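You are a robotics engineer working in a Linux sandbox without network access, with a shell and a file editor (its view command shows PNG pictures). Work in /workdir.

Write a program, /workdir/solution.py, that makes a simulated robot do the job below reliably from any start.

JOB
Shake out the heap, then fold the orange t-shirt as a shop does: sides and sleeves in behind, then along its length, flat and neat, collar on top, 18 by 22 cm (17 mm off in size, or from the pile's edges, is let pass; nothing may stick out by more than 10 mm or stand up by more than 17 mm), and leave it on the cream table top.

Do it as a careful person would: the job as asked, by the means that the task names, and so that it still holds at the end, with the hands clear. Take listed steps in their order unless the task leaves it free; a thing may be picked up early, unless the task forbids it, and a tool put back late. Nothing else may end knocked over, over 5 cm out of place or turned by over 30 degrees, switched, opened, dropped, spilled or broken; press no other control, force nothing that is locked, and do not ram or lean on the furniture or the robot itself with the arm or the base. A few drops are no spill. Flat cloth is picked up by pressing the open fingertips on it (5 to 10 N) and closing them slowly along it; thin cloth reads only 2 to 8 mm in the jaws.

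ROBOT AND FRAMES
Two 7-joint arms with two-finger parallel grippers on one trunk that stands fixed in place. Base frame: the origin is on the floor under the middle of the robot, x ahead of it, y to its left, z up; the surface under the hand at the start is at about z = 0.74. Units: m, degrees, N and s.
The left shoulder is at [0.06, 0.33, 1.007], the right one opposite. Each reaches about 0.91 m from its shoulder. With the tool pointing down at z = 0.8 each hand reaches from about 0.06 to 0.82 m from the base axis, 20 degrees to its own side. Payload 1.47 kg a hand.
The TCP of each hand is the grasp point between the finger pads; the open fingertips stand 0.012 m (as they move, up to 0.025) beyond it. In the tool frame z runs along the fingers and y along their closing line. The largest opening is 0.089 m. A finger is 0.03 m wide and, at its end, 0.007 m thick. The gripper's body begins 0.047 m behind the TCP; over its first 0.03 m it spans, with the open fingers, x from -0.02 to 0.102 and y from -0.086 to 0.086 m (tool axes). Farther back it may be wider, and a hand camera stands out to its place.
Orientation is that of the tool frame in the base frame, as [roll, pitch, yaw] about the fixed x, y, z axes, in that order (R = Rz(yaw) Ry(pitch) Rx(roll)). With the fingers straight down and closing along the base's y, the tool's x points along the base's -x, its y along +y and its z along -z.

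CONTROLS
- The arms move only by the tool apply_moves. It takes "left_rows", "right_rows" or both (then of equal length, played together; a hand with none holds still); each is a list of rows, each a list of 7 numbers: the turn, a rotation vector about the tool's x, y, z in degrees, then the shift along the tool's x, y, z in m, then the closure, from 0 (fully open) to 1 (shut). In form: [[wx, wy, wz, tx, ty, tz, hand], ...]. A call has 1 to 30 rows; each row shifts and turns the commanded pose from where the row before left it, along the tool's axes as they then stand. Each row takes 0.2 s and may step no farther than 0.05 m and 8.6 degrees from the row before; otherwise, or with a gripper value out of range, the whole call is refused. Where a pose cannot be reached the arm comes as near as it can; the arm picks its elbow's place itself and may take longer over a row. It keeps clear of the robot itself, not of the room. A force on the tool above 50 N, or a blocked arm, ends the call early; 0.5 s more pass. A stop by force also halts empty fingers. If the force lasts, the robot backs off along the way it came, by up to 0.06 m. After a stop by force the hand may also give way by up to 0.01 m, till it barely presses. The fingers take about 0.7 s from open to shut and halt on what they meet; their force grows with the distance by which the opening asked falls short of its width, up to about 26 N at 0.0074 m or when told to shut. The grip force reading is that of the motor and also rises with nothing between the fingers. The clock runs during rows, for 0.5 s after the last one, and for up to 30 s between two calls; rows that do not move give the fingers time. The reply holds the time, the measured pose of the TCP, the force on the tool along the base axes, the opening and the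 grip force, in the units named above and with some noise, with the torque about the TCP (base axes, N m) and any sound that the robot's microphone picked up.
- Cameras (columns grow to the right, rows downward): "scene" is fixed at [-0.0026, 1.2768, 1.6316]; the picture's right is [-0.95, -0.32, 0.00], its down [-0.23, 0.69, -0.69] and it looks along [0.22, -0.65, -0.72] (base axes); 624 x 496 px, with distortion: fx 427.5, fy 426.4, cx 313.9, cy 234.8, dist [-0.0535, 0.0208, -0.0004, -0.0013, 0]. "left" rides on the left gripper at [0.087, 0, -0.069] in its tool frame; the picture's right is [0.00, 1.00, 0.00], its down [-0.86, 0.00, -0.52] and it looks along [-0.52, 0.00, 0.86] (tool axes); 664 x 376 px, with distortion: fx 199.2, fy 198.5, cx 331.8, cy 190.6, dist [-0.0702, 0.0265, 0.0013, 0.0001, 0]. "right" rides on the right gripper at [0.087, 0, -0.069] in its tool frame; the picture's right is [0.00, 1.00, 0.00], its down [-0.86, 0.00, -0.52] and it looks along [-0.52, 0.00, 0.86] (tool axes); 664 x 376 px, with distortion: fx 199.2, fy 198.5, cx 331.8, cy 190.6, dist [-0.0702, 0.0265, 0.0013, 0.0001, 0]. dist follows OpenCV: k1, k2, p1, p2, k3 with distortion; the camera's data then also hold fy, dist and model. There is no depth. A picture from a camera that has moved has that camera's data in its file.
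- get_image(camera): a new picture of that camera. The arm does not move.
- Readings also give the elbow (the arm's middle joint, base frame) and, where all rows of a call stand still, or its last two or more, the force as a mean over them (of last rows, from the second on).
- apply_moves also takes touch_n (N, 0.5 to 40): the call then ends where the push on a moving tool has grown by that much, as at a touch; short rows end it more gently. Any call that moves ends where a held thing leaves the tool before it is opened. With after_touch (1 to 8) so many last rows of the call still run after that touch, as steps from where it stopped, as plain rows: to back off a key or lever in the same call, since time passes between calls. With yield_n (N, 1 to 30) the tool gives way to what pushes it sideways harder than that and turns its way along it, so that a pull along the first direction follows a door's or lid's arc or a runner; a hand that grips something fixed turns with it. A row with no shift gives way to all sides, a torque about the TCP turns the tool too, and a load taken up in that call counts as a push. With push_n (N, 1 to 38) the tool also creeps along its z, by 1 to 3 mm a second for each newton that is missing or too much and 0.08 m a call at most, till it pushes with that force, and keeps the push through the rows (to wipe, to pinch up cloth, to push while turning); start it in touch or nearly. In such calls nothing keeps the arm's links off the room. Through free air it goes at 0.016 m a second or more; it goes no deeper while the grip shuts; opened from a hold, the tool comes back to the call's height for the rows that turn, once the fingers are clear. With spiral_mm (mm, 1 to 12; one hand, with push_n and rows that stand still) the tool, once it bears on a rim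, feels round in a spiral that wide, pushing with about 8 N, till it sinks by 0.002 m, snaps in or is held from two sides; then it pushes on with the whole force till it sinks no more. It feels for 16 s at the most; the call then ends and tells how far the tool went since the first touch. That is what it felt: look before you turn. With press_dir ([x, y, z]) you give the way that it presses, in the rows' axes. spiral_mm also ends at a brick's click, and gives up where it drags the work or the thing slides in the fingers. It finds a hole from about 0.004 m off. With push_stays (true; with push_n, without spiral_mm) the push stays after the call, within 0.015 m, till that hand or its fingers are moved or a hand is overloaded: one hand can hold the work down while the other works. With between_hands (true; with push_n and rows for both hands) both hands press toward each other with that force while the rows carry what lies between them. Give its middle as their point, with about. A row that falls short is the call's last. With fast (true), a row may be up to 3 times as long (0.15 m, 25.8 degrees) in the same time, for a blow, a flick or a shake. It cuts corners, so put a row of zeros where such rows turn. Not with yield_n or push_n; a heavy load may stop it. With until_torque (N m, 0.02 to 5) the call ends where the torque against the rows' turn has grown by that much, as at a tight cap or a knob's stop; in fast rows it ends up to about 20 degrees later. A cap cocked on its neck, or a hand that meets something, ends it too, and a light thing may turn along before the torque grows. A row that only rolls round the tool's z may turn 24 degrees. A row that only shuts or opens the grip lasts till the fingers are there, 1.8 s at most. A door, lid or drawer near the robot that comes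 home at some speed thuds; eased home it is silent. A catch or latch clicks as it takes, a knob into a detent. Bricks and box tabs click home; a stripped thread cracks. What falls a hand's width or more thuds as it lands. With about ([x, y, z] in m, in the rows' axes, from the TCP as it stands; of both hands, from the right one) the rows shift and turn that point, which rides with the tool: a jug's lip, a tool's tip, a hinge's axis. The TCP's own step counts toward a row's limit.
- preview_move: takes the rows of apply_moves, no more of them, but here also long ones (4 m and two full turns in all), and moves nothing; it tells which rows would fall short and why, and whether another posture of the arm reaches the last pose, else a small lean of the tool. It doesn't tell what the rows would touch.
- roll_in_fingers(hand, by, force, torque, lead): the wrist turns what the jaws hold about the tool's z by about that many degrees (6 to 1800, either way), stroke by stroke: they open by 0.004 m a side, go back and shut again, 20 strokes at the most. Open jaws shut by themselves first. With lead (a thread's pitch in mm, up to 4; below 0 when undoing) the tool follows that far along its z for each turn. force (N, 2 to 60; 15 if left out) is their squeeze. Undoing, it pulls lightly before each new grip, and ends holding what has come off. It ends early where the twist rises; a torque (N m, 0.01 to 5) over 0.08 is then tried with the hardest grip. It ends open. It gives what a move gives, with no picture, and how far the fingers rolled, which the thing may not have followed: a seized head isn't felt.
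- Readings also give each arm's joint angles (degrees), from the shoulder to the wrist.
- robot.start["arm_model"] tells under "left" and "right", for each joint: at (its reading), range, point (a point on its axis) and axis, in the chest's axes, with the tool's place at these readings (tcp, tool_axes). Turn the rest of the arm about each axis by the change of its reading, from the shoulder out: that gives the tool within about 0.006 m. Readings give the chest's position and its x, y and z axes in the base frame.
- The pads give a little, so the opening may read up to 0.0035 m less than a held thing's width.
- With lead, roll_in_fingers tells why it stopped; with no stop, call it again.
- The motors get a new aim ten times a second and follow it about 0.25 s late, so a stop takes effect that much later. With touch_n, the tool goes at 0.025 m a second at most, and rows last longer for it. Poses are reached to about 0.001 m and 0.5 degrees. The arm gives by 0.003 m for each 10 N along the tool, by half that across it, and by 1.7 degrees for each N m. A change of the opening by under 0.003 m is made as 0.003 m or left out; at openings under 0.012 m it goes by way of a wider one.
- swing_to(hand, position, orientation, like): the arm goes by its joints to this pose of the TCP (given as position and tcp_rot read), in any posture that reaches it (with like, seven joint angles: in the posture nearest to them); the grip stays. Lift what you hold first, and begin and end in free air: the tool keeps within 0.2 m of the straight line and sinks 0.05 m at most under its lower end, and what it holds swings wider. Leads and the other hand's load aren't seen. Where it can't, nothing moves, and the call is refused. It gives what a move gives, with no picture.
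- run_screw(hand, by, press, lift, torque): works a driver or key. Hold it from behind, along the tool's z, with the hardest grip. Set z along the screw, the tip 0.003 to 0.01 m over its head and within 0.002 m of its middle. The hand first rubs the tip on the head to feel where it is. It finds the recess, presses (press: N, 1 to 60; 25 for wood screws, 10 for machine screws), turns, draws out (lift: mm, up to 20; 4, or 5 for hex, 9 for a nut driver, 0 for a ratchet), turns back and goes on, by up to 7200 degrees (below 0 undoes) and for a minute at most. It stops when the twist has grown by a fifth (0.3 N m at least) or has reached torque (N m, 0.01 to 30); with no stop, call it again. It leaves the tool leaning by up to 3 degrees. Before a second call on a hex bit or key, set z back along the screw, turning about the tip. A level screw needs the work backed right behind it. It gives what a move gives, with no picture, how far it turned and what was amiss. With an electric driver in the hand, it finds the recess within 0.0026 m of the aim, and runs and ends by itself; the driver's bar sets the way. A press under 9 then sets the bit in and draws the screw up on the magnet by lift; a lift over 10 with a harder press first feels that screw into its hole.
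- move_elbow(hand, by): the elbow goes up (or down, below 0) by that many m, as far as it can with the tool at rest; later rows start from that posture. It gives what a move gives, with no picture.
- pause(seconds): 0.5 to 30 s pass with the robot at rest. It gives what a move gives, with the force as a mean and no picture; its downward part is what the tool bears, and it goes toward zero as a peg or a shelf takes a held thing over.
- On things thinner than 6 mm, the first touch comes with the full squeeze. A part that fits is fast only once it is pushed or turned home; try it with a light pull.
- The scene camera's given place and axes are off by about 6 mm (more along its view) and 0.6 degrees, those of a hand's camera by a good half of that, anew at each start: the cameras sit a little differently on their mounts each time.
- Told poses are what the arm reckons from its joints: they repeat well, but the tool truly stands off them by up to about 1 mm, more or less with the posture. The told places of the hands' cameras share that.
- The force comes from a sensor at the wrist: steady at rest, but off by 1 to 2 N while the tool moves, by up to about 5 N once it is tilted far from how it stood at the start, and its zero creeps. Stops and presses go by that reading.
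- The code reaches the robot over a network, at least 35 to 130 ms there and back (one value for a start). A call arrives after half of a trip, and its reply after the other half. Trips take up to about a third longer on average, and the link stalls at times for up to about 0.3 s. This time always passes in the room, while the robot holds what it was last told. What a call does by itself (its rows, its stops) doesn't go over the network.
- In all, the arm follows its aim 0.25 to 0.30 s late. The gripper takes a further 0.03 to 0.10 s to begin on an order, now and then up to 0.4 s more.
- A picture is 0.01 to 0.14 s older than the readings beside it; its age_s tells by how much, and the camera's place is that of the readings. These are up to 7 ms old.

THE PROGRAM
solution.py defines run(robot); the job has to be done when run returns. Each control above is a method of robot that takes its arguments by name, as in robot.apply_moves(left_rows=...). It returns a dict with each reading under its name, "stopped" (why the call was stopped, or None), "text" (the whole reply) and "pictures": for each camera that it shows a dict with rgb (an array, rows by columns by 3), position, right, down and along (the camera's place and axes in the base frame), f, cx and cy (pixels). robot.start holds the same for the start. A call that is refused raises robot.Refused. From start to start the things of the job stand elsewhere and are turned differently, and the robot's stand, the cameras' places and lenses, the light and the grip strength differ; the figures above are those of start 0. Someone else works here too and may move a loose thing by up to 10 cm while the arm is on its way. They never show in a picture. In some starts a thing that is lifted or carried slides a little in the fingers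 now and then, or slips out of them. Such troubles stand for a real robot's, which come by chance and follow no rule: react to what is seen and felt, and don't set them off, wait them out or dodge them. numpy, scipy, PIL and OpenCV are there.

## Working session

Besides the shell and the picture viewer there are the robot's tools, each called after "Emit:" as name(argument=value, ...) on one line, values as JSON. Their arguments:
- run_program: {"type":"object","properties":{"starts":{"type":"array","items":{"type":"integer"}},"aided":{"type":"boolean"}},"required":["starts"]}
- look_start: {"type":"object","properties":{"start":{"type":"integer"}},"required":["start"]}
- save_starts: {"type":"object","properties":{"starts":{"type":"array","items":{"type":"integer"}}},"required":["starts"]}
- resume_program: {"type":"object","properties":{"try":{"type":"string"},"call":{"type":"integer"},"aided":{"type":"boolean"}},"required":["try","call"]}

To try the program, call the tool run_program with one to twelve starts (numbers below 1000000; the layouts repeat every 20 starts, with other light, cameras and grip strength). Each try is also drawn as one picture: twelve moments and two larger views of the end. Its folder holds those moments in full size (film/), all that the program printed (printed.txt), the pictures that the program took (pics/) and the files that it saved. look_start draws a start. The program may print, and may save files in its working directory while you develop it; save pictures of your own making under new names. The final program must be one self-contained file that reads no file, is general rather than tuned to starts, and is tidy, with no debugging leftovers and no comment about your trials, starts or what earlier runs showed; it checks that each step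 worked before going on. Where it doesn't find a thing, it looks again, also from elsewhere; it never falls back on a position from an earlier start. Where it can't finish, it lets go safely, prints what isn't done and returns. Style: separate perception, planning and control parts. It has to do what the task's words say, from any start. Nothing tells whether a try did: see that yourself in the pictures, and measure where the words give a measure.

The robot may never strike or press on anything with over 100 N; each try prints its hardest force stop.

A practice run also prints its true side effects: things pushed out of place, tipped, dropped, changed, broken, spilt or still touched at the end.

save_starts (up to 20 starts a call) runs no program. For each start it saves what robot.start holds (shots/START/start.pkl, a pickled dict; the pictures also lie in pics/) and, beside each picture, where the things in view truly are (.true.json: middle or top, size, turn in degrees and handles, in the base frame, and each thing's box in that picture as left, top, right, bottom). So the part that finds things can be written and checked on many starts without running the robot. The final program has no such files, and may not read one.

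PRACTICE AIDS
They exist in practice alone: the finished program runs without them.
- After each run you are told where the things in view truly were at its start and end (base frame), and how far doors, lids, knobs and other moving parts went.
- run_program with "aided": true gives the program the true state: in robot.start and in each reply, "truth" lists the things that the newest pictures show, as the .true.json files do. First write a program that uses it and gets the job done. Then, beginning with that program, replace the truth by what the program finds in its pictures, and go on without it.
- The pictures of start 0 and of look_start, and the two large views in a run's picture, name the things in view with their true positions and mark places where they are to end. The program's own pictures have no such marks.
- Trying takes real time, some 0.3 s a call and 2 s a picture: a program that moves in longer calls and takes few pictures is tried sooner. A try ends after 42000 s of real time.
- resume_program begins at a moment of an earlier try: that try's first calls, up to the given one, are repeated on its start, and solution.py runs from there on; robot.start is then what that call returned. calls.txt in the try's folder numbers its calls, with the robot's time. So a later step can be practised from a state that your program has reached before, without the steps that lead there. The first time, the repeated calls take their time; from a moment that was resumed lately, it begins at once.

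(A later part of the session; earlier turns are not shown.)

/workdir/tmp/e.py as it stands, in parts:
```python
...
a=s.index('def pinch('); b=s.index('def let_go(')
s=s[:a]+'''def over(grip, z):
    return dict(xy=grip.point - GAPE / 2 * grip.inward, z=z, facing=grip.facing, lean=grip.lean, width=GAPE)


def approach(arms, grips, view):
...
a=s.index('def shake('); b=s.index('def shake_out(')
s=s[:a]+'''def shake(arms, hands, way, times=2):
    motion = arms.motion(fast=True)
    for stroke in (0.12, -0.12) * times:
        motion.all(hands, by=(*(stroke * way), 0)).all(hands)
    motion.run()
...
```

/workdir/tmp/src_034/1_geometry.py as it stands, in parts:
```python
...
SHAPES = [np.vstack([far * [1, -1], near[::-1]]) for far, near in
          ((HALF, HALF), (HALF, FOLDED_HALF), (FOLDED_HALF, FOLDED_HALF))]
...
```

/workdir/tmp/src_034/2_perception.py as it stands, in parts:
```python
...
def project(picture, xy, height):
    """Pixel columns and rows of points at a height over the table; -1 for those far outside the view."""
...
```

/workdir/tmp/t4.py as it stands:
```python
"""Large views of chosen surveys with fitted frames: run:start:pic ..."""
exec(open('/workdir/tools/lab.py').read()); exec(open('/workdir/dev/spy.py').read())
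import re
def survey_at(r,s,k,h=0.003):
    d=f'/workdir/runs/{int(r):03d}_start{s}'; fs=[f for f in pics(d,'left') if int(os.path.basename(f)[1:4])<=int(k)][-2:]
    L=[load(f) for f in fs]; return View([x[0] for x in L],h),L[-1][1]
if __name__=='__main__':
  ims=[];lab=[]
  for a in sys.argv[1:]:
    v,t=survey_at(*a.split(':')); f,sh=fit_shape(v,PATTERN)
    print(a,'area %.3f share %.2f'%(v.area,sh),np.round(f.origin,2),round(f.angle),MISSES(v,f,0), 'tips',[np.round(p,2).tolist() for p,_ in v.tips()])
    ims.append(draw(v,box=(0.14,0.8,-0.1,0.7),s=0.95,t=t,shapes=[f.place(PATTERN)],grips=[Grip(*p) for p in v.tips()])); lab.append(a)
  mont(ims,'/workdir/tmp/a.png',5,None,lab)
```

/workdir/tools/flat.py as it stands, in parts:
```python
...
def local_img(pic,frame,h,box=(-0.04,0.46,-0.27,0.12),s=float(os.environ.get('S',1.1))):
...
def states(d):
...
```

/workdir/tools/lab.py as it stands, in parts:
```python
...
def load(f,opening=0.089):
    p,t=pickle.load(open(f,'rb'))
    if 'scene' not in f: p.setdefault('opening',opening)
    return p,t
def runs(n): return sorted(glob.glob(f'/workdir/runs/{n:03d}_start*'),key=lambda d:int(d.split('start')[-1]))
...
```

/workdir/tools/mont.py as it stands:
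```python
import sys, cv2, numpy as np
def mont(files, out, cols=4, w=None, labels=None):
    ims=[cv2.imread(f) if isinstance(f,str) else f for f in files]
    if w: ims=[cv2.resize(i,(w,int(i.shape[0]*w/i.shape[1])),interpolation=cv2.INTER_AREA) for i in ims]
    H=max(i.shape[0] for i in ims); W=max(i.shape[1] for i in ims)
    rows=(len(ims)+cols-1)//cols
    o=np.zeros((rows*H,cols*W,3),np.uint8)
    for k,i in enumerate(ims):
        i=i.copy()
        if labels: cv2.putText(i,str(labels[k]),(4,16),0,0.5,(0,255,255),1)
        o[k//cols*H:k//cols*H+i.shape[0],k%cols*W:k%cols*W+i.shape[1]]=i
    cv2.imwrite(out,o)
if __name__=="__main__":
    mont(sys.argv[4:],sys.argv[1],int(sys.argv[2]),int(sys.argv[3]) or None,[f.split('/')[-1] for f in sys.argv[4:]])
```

View /workdir/tmp/a.png

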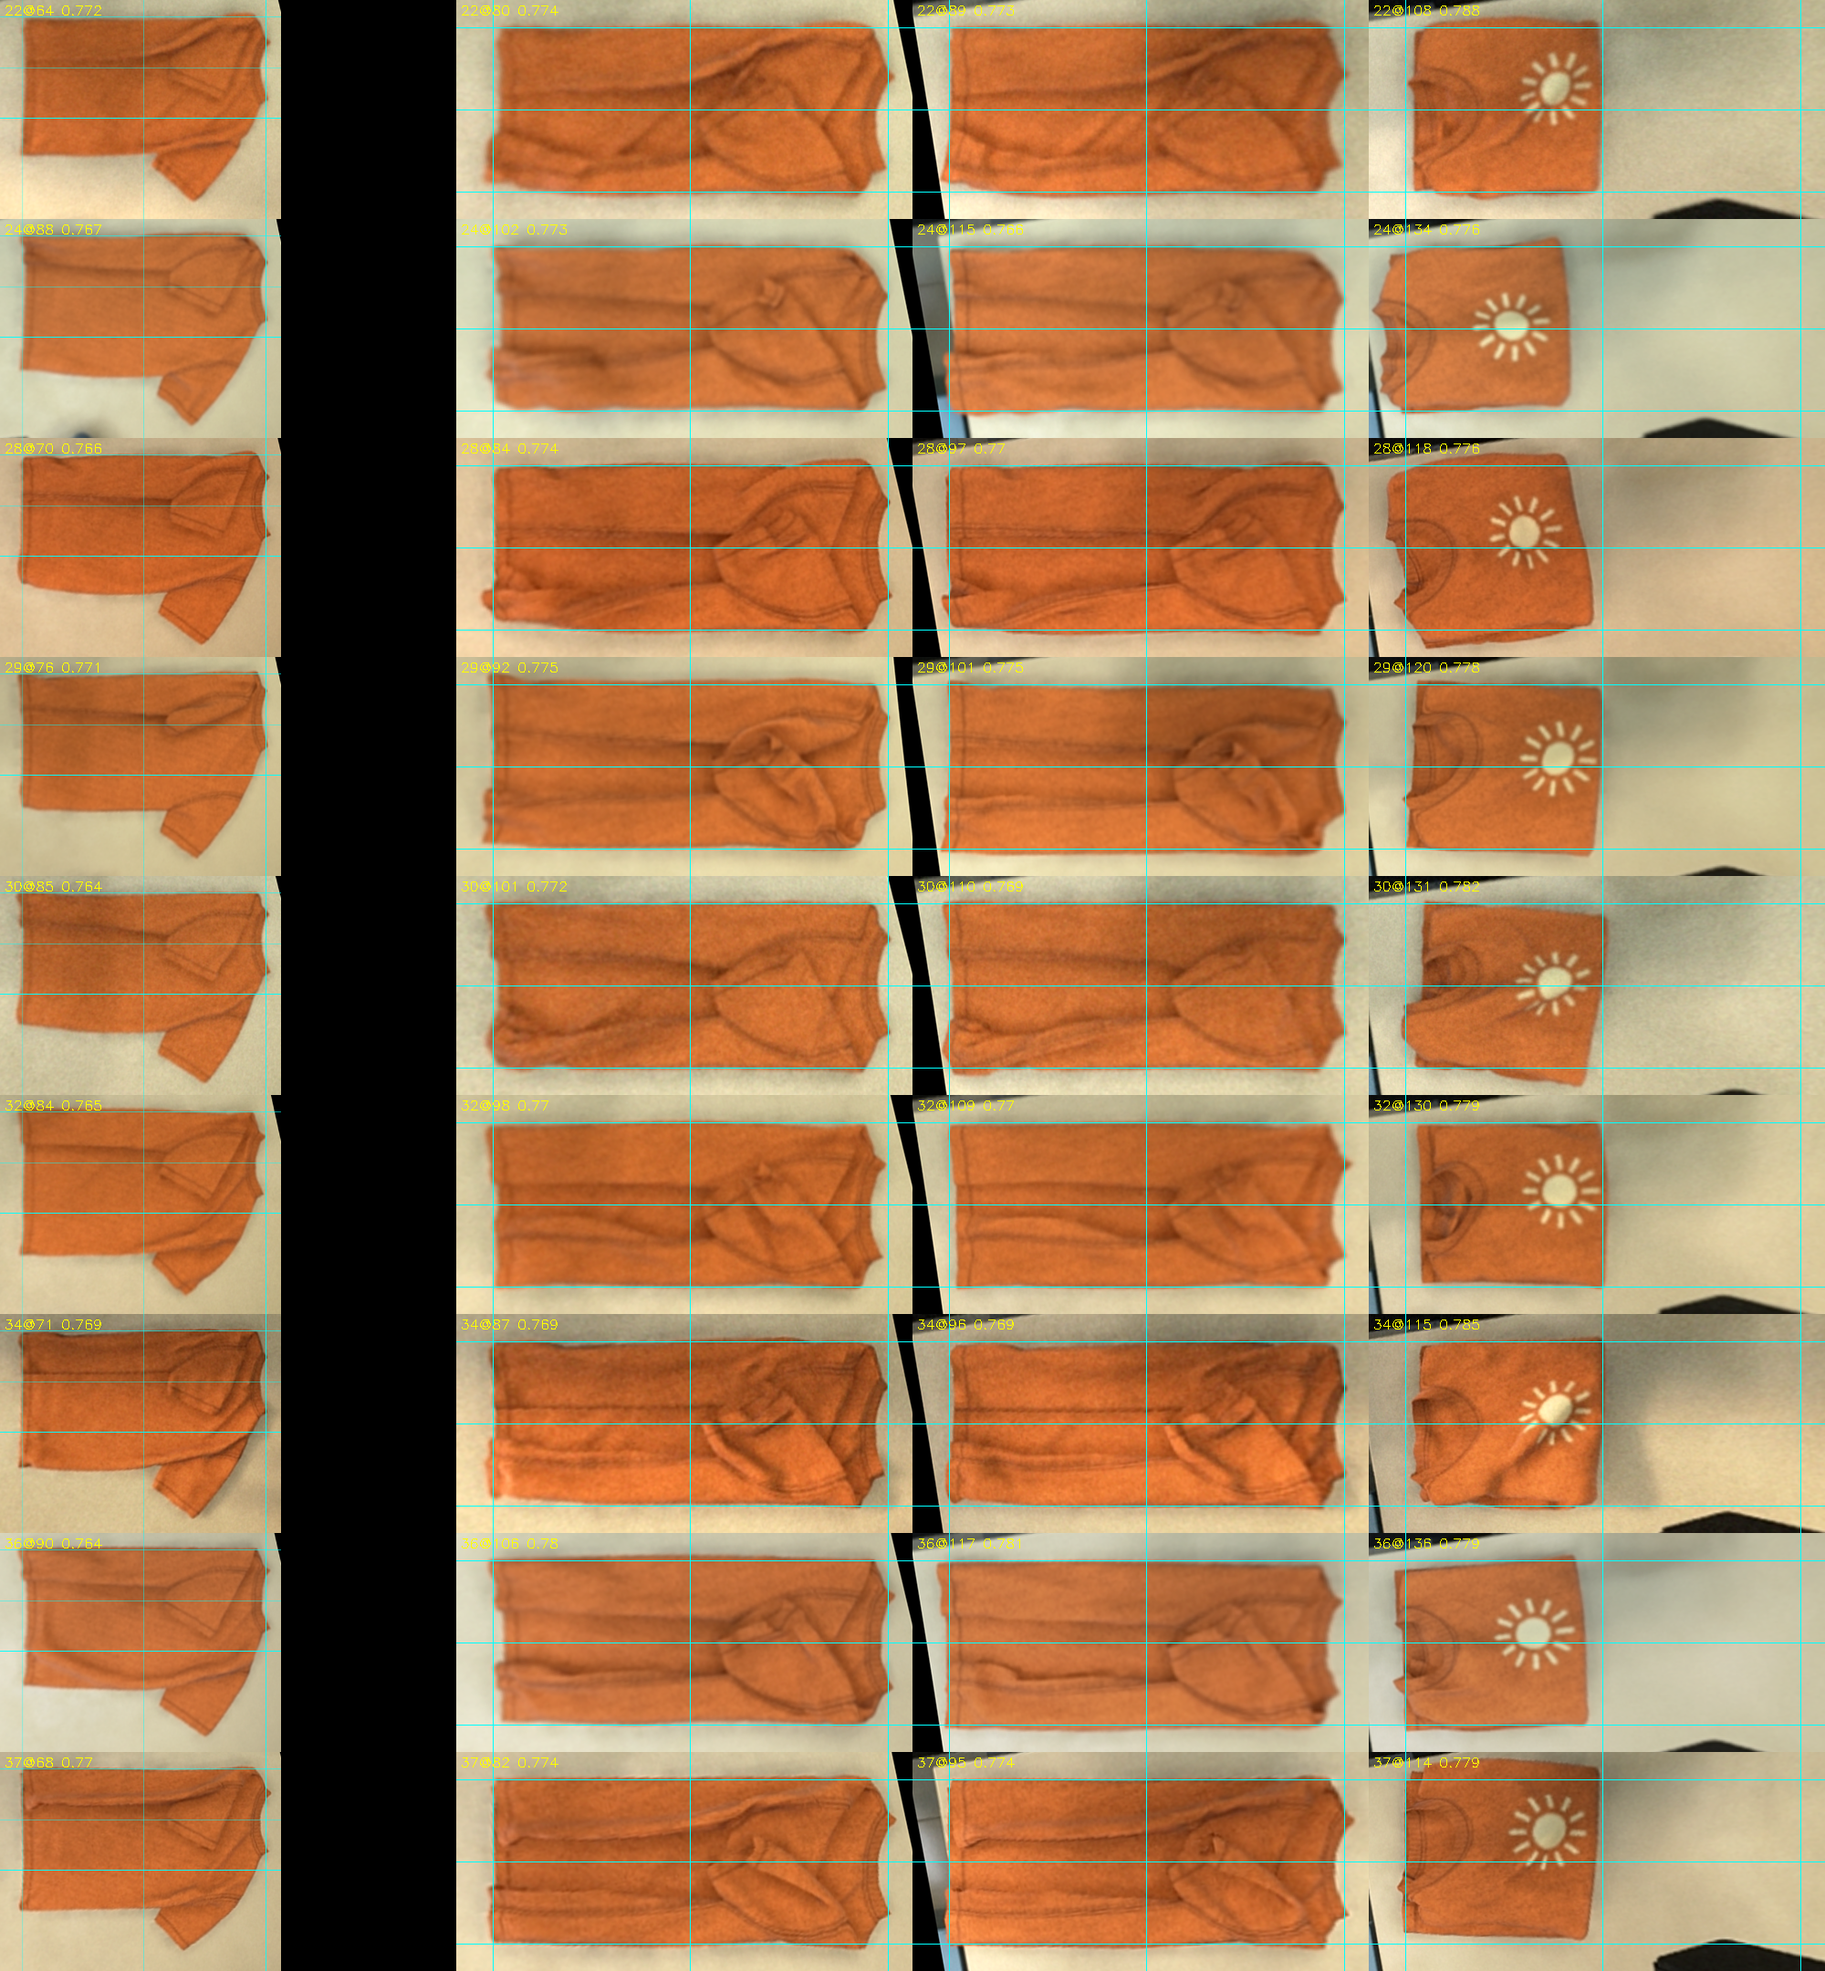

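```bash
cd /workdir; for k in 28 30 24 34; do echo == $k; sed -n '/^## back/,$p' runs/034_start$k/log.txt | sed -E 's/ q\[[^]]*\] e\[[^]]*\]//g' | cut -c1-200 | head -22; done; cat tools/big.py
```

```text
== 28
## back 0.0
100 apply 13r 10/3.8 t172.4 l[0.296,0.296,0.885] F-0.3 w49.7 
101 apply 1r 3/0.8 t173.2 l[0.296,0.295,0.945] F-0.2 w49.7 
102 swing 0r 2/1.0 t174.2 l[0.297,0.295,0.944] F0.2 w49.7 
103 apply 1r 2/0.8 t175.0 l[0.296,0.295,0.885] F-0.4 w49.7 
104 apply 5r 7/2.6 t177.6 r[0.445,0.269,0.887] F-0.2 w49.7 
105 pic left [[0.39, -0.125, 0.752], [0.286, -0.11, 0.753], [0.404, 0.217, 0.75], [0.325, 0.21, 0.755]] [0.381, 0.3, 0.742] 0.77 0.52
106 pic right [[0.39, -0.125, 0.752], [0.286, -0.11, 0.753], [0.404, 0.217, 0.75], [0.325, 0.21, 0.755]] [0.381, 0.3, 0.742] 0.77 0.52
107 apply 3r 14/1.8 t179.4 l[0.298,0.296,0.768] F1.7 w49.7 r[0.444,0.27,0.769] F8.5 w50.5 
108 apply 8r 91/2.3 t181.7 l[0.303,0.27,0.769] F7.6 w3.5 r[0.44,0.248,0.769] F7.4 w0.0 
109 apply 7r 72/2.0 t183.7 r[0.444,0.263,0.768] F5.1 w50.8 
110 apply 8r 113/2.7 t186.4 r[0.439,0.242,0.77] F11.4 w6.5 
111 apply 10r 130/3.4 t189.8 l[0.263,0.046,0.913] F-0.3 w3.5 r[0.402,0.023,0.908] F-0.1 w5.9 
112 pic left [[0.407, -0.113, 0.75], [0.296, -0.099, 0.753], [0.328, 0.017, 0.789], [0.342, -0.029, 0.816]] [0.332, 0.049, 0.882] 0.911 0.29
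113 pic right [[0.407, -0.113, 0.75], [0.296, -0.099, 0.753], [0.328, 0.02, 0.789], [0.337, -0.027, 0.816]] [0.332, 0.049, 0.882] 0.911 0.29
## hem Frame(origin=array([ 0.30592144, -0.11738112]), angle=80.38445433335787) Frame(origin=array([ 0.31899059, -0.10697641]), angle=81.18268298547595) [ 0.0124 -0.0111]
114 apply 5r 71/2.1 t191.9 l[0.257,-0.041,0.783] F1.9 w3.5 r[0.401,-0.06,0.784] F3.3 w5.9 
115 apply 22r 185/5.8 t197.7 l[0.256,-0.05,0.859] F0.1 w84.5 r[0.399,-0.072,0.857] F-0.5 w83.7 
116 apply 3r 6/2.0 t199.7 r[0.3,-0.249,1.065] F-0.2 w86.7 
117 apply 5r 6/1.6 t201.3 l[0.336,0.026,0.974] F-0.5 w88.3 
118 pic left [[0.412, -0.116, 0.751], [0.302, -0.119, 0.749], [0.316, -0.024, 0.75], [0.364, -0.066, 0.745]] [0.334, -0.124, 0.756] 0.776 0.29
119 apply 9r 8/2.6 t203.9 l[0.336,-0.023,0.975] F0.1 w88.3 
== 30
## back 0.0
113 apply 13r 12/4.4 t201.9 l[0.291,0.29,0.886] F0.0 w49.7 
114 apply 1r 3/0.8 t202.7 l[0.291,0.291,0.944] F0.0 w49.7 
115 swing 0r 3/1.0 t203.7 l[0.292,0.291,0.944] F0.3 w49.7 
116 apply 1r 3/0.9 t204.6 l[0.291,0.291,0.885] F0.2 w49.7 
117 apply 5r 7/2.5 t207.1 r[0.438,0.264,0.885] F-0.4 w50.5 
118 pic left [[0.392, -0.128, 0.753], [0.269, -0.114, 0.754], [0.41, 0.21, 0.756], [0.319, 0.211, 0.756]] [0.373, 0.298, 0.742] 0.769 0.52
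119 pic right [[0.392, -0.128, 0.753], [0.269, -0.114, 0.754], [0.41, 0.21, 0.756], [0.319, 0.211, 0.756]] [0.373, 0.298, 0.742] 0.769 0.52
120 apply 3r 18/1.7 t208.8 l[0.292,0.292,0.768] F2.2 w49.7 r[0.44,0.265,0.769] F1.4 w50.5 
121 apply 8r 92/2.2 t211.0 l[0.298,0.266,0.769] F5.1 w4.1 r[0.435,0.244,0.769] F7.2 w0.0 
122 apply 7r 80/2.0 t213.0 r[0.439,0.258,0.767] F4.7 w50.8 
123 apply 8r 87/2.2 t215.2 r[0.434,0.238,0.77] F7.6 w4.9 
124 apply 10r 133/3.5 t218.7 l[0.262,0.04,0.914] F-0.2 w3.5 r[0.401,0.02,0.912] F-0.7 w4.1 
125 pic left [[0.397, -0.121, 0.754], [0.273, -0.104, 0.754], [0.355, 0.029, 0.807], [0.305, -0.013, 0.829]] [0.34, 0.051, 0.896] 0.911 0.28
126 pic right [[0.397, -0.121, 0.754], [0.273, -0.104, 0.754], [0.355, 0.029, 0.807], [0.305, -0.012, 0.829]] [0.34, 0.051, 0.896] 0.911 0.28
## hem Frame(origin=array([ 0.30715901, -0.1207559 ]), angle=81.24954022037917) Frame(origin=array([ 0.31081996, -0.11039358]), angle=80.69847008616337) [ 0.0108 -0.002 ]
127 apply 5r 62/2.0 t220.7 l[0.25,-0.045,0.782] F0.6 w3.5 r[0.394,-0.063,0.782] F2.7 w4.1 
128 apply 21r 147/5.6 t226.3 l[0.248,-0.055,0.859] F-0.1 w83.7 r[0.392,-0.075,0.86] F-0.5 w83.7 
129 apply 3r 4/1.3 t227.6 r[0.301,-0.25,1.064] F0.2 w86.4 
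130 apply 5r 4/1.6 t229.2 l[0.329,0.022,0.974] F-0.2 w86.7 
131 pic left [[0.381, -0.122, 0.749], [0.266, -0.096, 0.753], [0.355, -0.023, 0.755], [0.328, -0.068, 0.745]] [0.309, -0.095, 0.757] 0.782 0.27
132 apply 9r 8/2.4 t231.6 l[0.328,-0.026,0.974] F-0.2 w86.7 
== 24
## back 0.05
118 apply 13r 11/3.8 t217.6 l[0.292,0.279,0.884] F0.0 w49.6 
119 apply 1r 2/0.8 t218.4 l[0.292,0.278,0.944] F-0.1 w49.6 
120 swing 0r 3/0.9 t219.3 l[0.291,0.278,0.944] F0.0 w49.6 
121 apply 1r 2/0.8 t220.1 l[0.292,0.279,0.885] F0.3 w49.6 
122 apply 5r 8/2.5 t222.6 r[0.443,0.265,0.886] F0.1 w49.6 
123 pic left [[0.348, -0.126, 0.755], [0.27, -0.108, 0.759], [0.409, 0.222, 0.751], [0.321, 0.19, 0.754]] [0.394, 0.296, 0.742] 0.766 0.52
124 pic right [[0.348, -0.126, 0.755], [0.27, -0.108, 0.759], [0.409, 0.222, 0.751], [0.321, 0.19, 0.754]] [0.394, 0.296, 0.742] 0.766 0.52
125 apply 3r 14/1.7 t224.3 l[0.293,0.279,0.768] F2.6 w49.6 r[0.442,0.267,0.768] F6.6 w49.6 
126 apply 8r 81/2.3 t226.6 l[0.298,0.255,0.77] F5.8 w6.0 r[0.438,0.244,0.771] F6.6 w4.0 
127 apply 12r 126/3.7 t230.3 l[0.27,0.099,0.913] F-0.1 w5.2 r[0.41,0.064,0.912] F-0.2 w4.0 
128 pic left [[0.356, -0.082, 0.755], [0.278, -0.063, 0.759], [0.381, 0.071, 0.863], [0.375, 0.041, 0.776]] [0.369, 0.097, 0.891] 0.914 0.28
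129 pic right [[0.356, -0.082, 0.755], [0.278, -0.063, 0.759], [0.381, 0.071, 0.863], [0.377, 0.042, 0.776]] [0.369, 0.097, 0.891] 0.914 0.28
## hem Frame(origin=array([ 0.31322151, -0.0706944 ]), angle=80.54953080940852) Frame(origin=array([ 0.31164127, -0.07824631]), angle=80.99863568367118) [-0.0077  0.0003]
130 apply 6r 63/2.2 t232.5 l[0.253,0.004,0.783] F1.9 w4.8 r[0.392,-0.041,0.783] F1.5 w4.0 
131 apply 22r 111/5.7 t238.2 l[0.252,-0.005,0.859] F0.2 w83.6 r[0.391,-0.05,0.859] F0.5 w84.0 
132 apply 3r 4/1.2 t239.4 r[0.301,-0.25,1.065] F-0.7 w88.8 
133 apply 5r 5/1.6 t241.0 l[0.328,0.055,0.973] F-0.2 w86.8 
134 pic left [[0.354, -0.094, 0.754], [0.287, -0.08, 0.748], [0.357, -0.041, 0.761], [0.367, 0.008, 0.754]] [0.335, -0.103, 0.749] 0.776 0.27
135 apply 9r 8/3.2 t244.2 l[0.329,0.006,0.975] F0.1 w86.8 
136 pic left [[0.354, -0.094, 0.754], [0.287, -0.08, 0.748], [0.357, -0.041, 0.761], [0.367, 0.008, 0.754]] [0.335, -0.103, 0.749] 0.776 0.27
## pile 0.182 0.208 0.003 -0.008
== 34
## back 0.0
99 apply 13r 10/3.8 t172.6 l[0.296,0.297,0.885] F0.6 w49.9 
100 apply 1r 3/0.8 t173.4 l[0.294,0.297,0.945] F0.4 w49.9 
101 swing 0r 3/1.1 t174.5 l[0.296,0.297,0.944] F0.3 w49.9 
102 apply 1r 2/0.9 t175.4 l[0.294,0.296,0.884] F0.5 w49.9 
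103 apply 5r 7/2.8 t178.2 r[0.445,0.265,0.887] F0.4 w50.5 
104 pic left [[0.341, -0.121, 0.756], [0.292, -0.11, 0.753], [0.419, 0.22, 0.746], [0.327, 0.195, 0.754]] [0.389, 0.299, 0.742] 0.769 0.51
105 pic right [[0.341, -0.121, 0.756], [0.292, -0.11, 0.753], [0.419, 0.22, 0.746], [0.327, 0.195, 0.754]] [0.389, 0.299, 0.742] 0.769 0.51
106 apply 3r 15/1.8 t180.0 l[0.296,0.297,0.768] F1.3 w49.9 r[0.443,0.267,0.768] F9.5 w50.8 
107 apply 8r 103/2.3 t182.3 l[0.302,0.272,0.769] F6.9 w3.7 r[0.438,0.245,0.771] F6.7 w3.7 
108 apply 10r 133/3.4 t185.7 l[0.26,0.046,0.912] F0.1 w3.7 r[0.401,0.02,0.912] F0.0 w3.7 
109 pic left [[0.347, -0.11, 0.756], [0.296, -0.1, 0.753], [0.377, 0.028, 0.857], [0.357, -0.015, 0.788]] [0.349, 0.046, 0.895] 0.913 0.27
110 pic right [[0.347, -0.11, 0.756], [0.296, -0.1, 0.753], [0.377, 0.028, 0.857], [0.36, -0.015, 0.787]] [0.349, 0.046, 0.895] 0.913 0.27
## hem Frame(origin=array([ 0.30585521, -0.11810717]), angle=80.60513914590001) Frame(origin=array([ 0.30954633, -0.11149256]), angle=80.94870861216573) [ 0.0071 -0.0026]
111 apply 5r 78/2.2 t187.9 l[0.249,-0.044,0.783] F1.2 w3.7 r[0.391,-0.068,0.783] F2.4 w3.7 
112 apply 22r 177/5.8 t193.7 l[0.246,-0.055,0.859] F0.2 w83.7 r[0.39,-0.08,0.858] F0.4 w83.7 
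113 apply 3r 5/1.3 t195.0 r[0.301,-0.25,1.064] F0.3 w86.5 
114 apply 5r 6/1.6 t196.6 l[0.326,0.022,0.974] F0.1 w86.5 
115 pic left [[0.345, -0.11, 0.753], [0.297, -0.101, 0.748], [0.36, -0.05, 0.765], [0.364, -0.022, 0.756]] [0.325, -0.115, 0.75] 0.785 0.26
116 apply 9r 6/2.6 t199.2 l[0.327,-0.027,0.974] F0.3 w86.5 
117 pic left [[0.345, -0.11, 0.753], [0.297, -0.101, 0.748], [0.36, -0.05, 0.765], [0.364, -0.022, 0.756]] [0.325, -0.115, 0.75] 0.785 0.26
## pile 0.189 0.211 0.003 0.006
"""Large views: run:start:pic ..."""
exec(open('/workdir/tmp/t4.py').read().split("if __name__")[0])
ims=[];lab=[]
for a in sys.argv[1:]:
    v,t=survey_at(*a.split(':'))
    ims.append(draw(v,box=(0.18,0.72,0.0,0.62),s=float(os.environ.get('S',1.55)),t=t)); lab.append(a+' top %s'%(t and t['top_z']))
mont(ims,'/workdir/tmp/a.png',int(os.environ.get('COLS',4)),None,lab)
```

```bash
cd /workdir; cat > tools/mid.py <<'E'
"""Hand pictures around the length fold: mid.py run starts"""
exec(open('/workdir/tools/lab.py').read())
import re
ims=[];lab=[]
for d in runs(int(sys.argv[1])):
    no=d.split('start')[-1]
    if len(sys.argv)>2 and no not in sys.argv[2:]: continue
    T=open(d+'/log.txt').read()
    if '## back' not in T: continue
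    T=T.split('## back')[1].split('## pile')[0]
    ks=re.findall(r'^(\d+) pic (left|right|scene)',T,re.M)[:-2]
    ws=re.findall(r' w([0-9]\.\d) ',T)
    for k,c in ks:
        p,t=load(d+f'/p{int(k):03d}_{c}.pkl'); im=np.asarray(p['rgb'])[:,:,::-1]
        if c=='scene':
            u,v=project(p,np.array([[[0.35,0.1]]]),0.06); u,v=int(u[0,0]),int(v[0,0]); im=im[max(v-56,0):v+56,u-70:u+70]
        else: im=im[:,100:564]
        ims.append(cv2.resize(np.ascontiguousarray(im),(464,376))); lab.append(f'{no}@{k} {c} '+' '.join(ws))
mont(ims,'/workdir/tmp/a.png',int(os.environ.get('COLS',4)),None,lab)
E
python3 tools/mid.py 34 22 30 34 29 32
```

```text
(no output)
```

View /workdir/tmp/a.png

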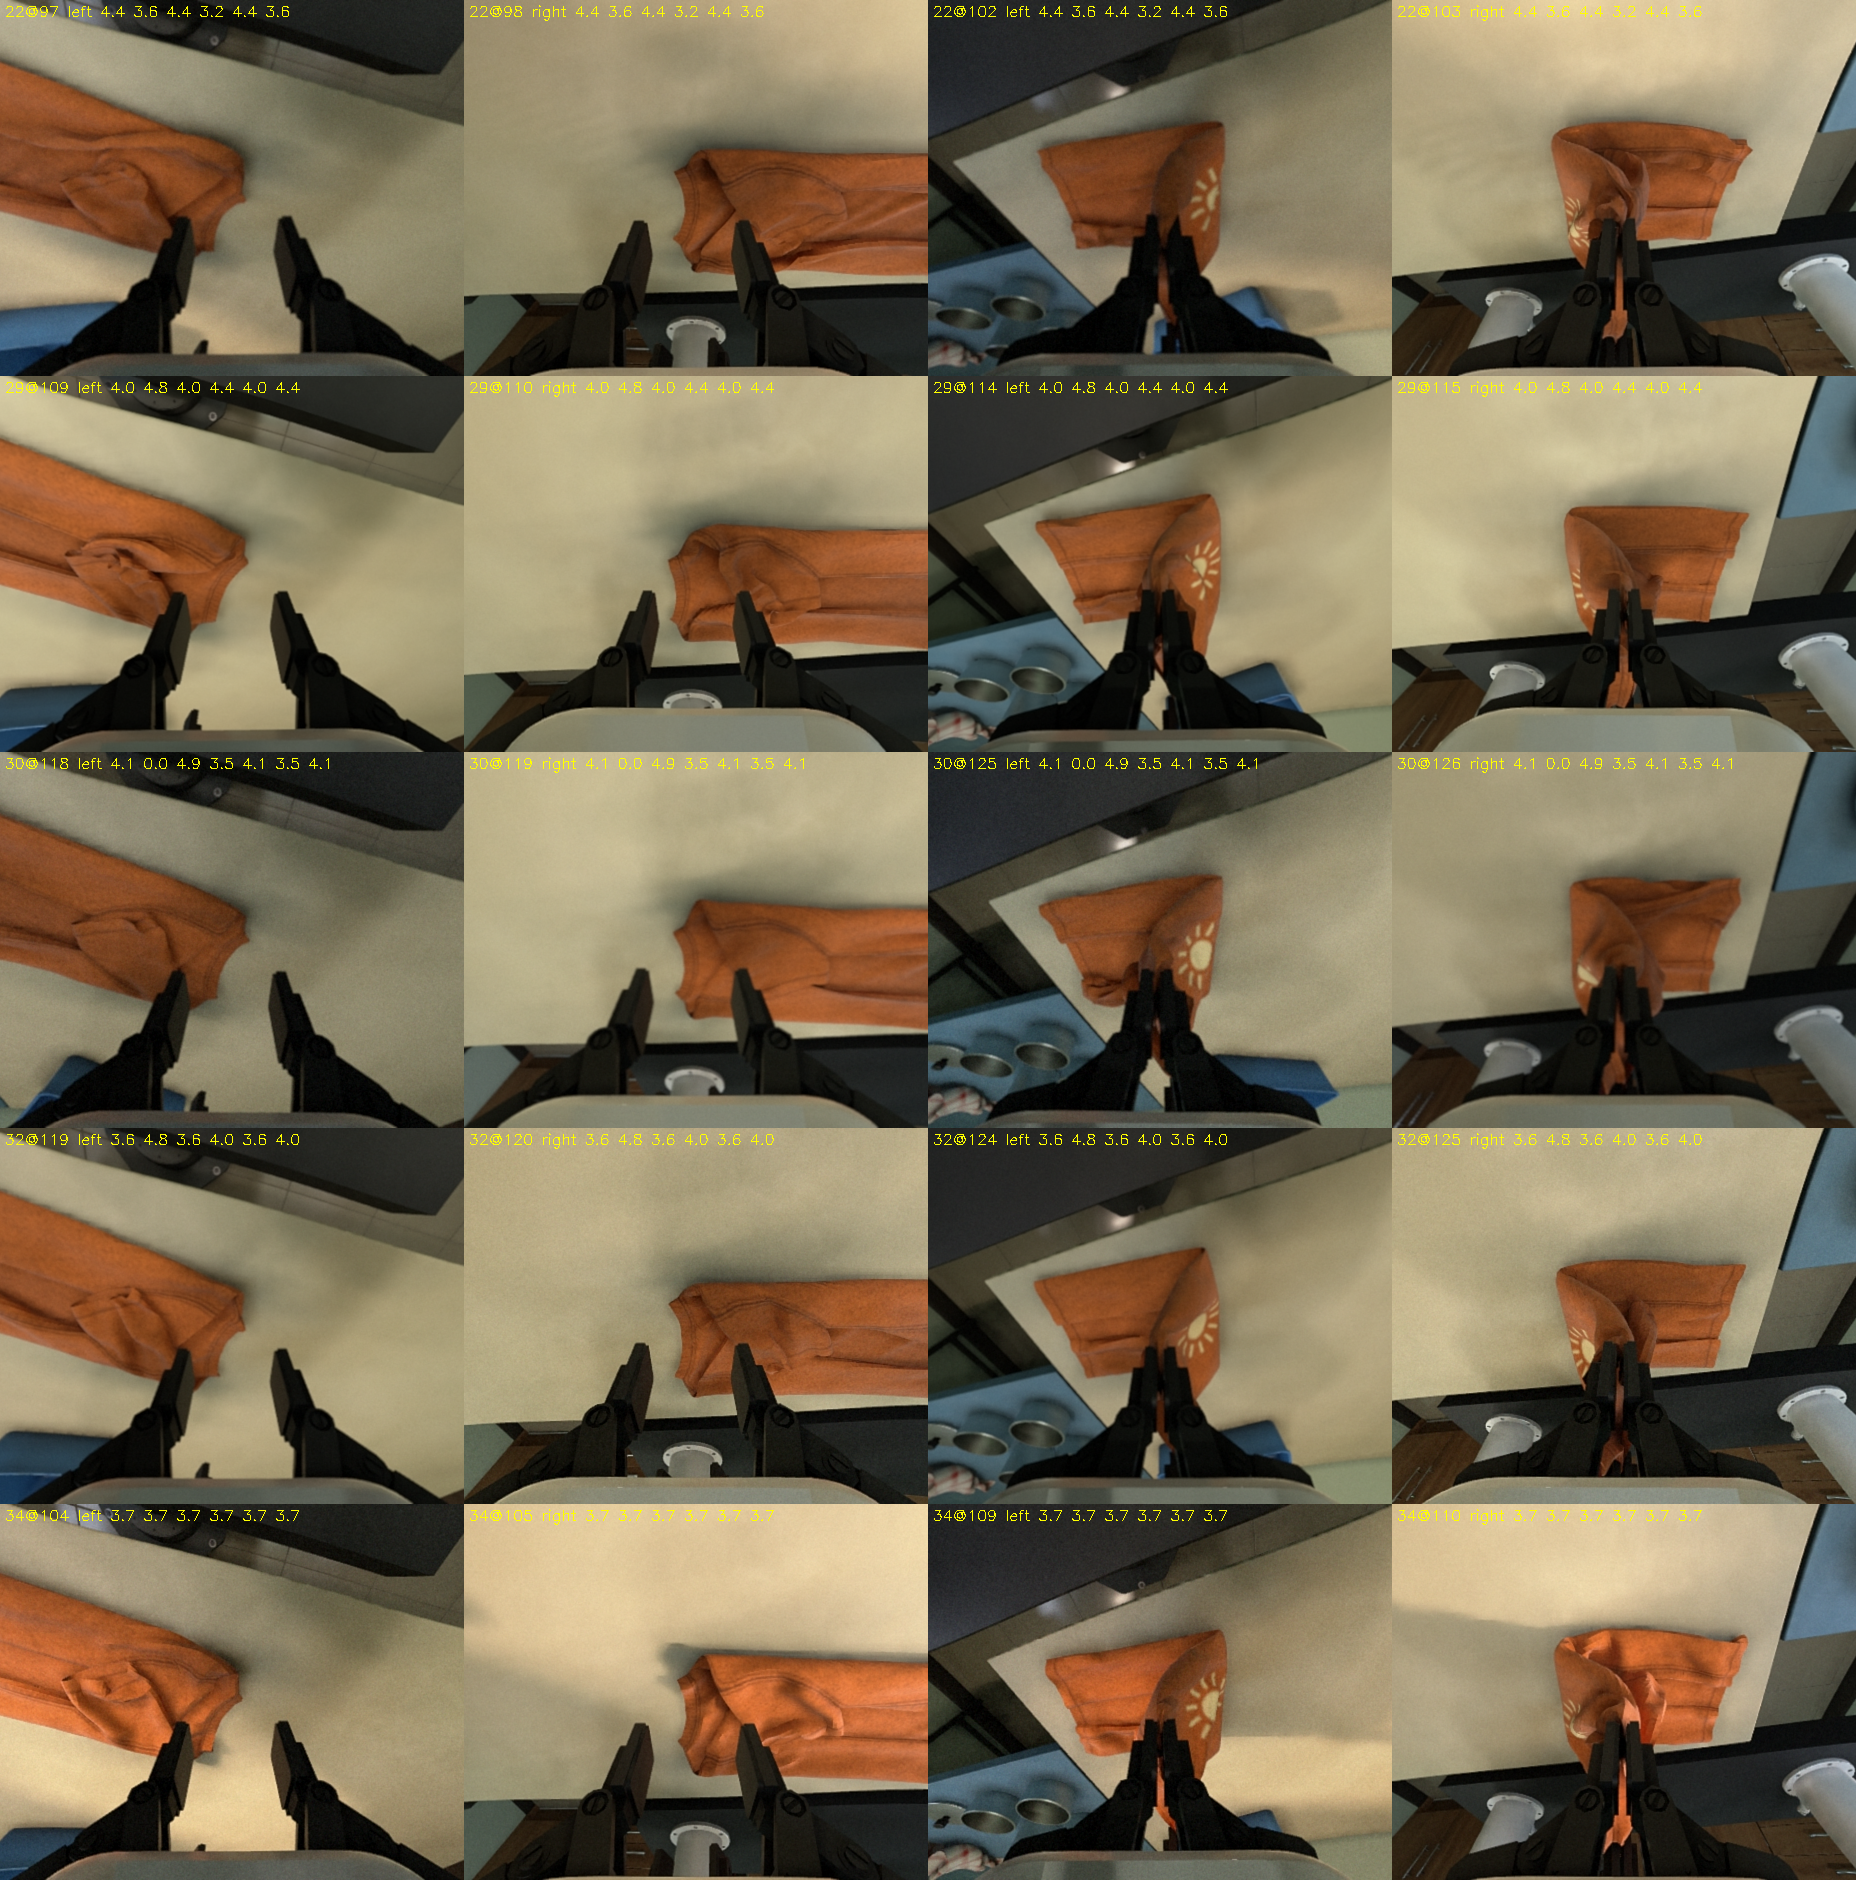

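```bash
cd /workdir; cat > tools/hubs.py <<'E'
"""Hubs in the shirt's frame: hubs.py run starts"""
exec(open('/workdir/tools/flat.py').read().split("if __name__")[0])
ims=[];lab=[]
for d in runs(int(sys.argv[1])):
    no=d.split('start')[-1]
    if len(sys.argv)>2 and no not in sys.argv[2:]: continue
    for k,f,ok,ks in [s for s in states(d) if s[0]==int(os.environ.get('K',1))][:int(os.environ.get('N',2))]:
        p,t=load(d+f'/p{ks[0]:03d}_left.pkl')
        im=local_img(p,f,0.004*k,box=(-0.03,0.45,-0.27 if k==1 else -0.11,0.11))
        if k==1:
            s=float(os.environ.get('S',1.1))
            cv2.polylines(im,[np.int32((SHAPES[1]*[1,-1]+[0.03,0.11])*1000*s)],True,(255,255,255),1)
        ims.append(im); lab.append(f'{no}@{ks[0]} {ok} {t and t["top_z"]}')
mont(ims,'/workdir/tmp/a.png',int(os.environ.get('COLS',4)),None,lab)
E
S=1.0 python3 tools/hubs.py 34 22 24 25 27 28 29 30 32 34 36 37
```

```text
(no output)
```

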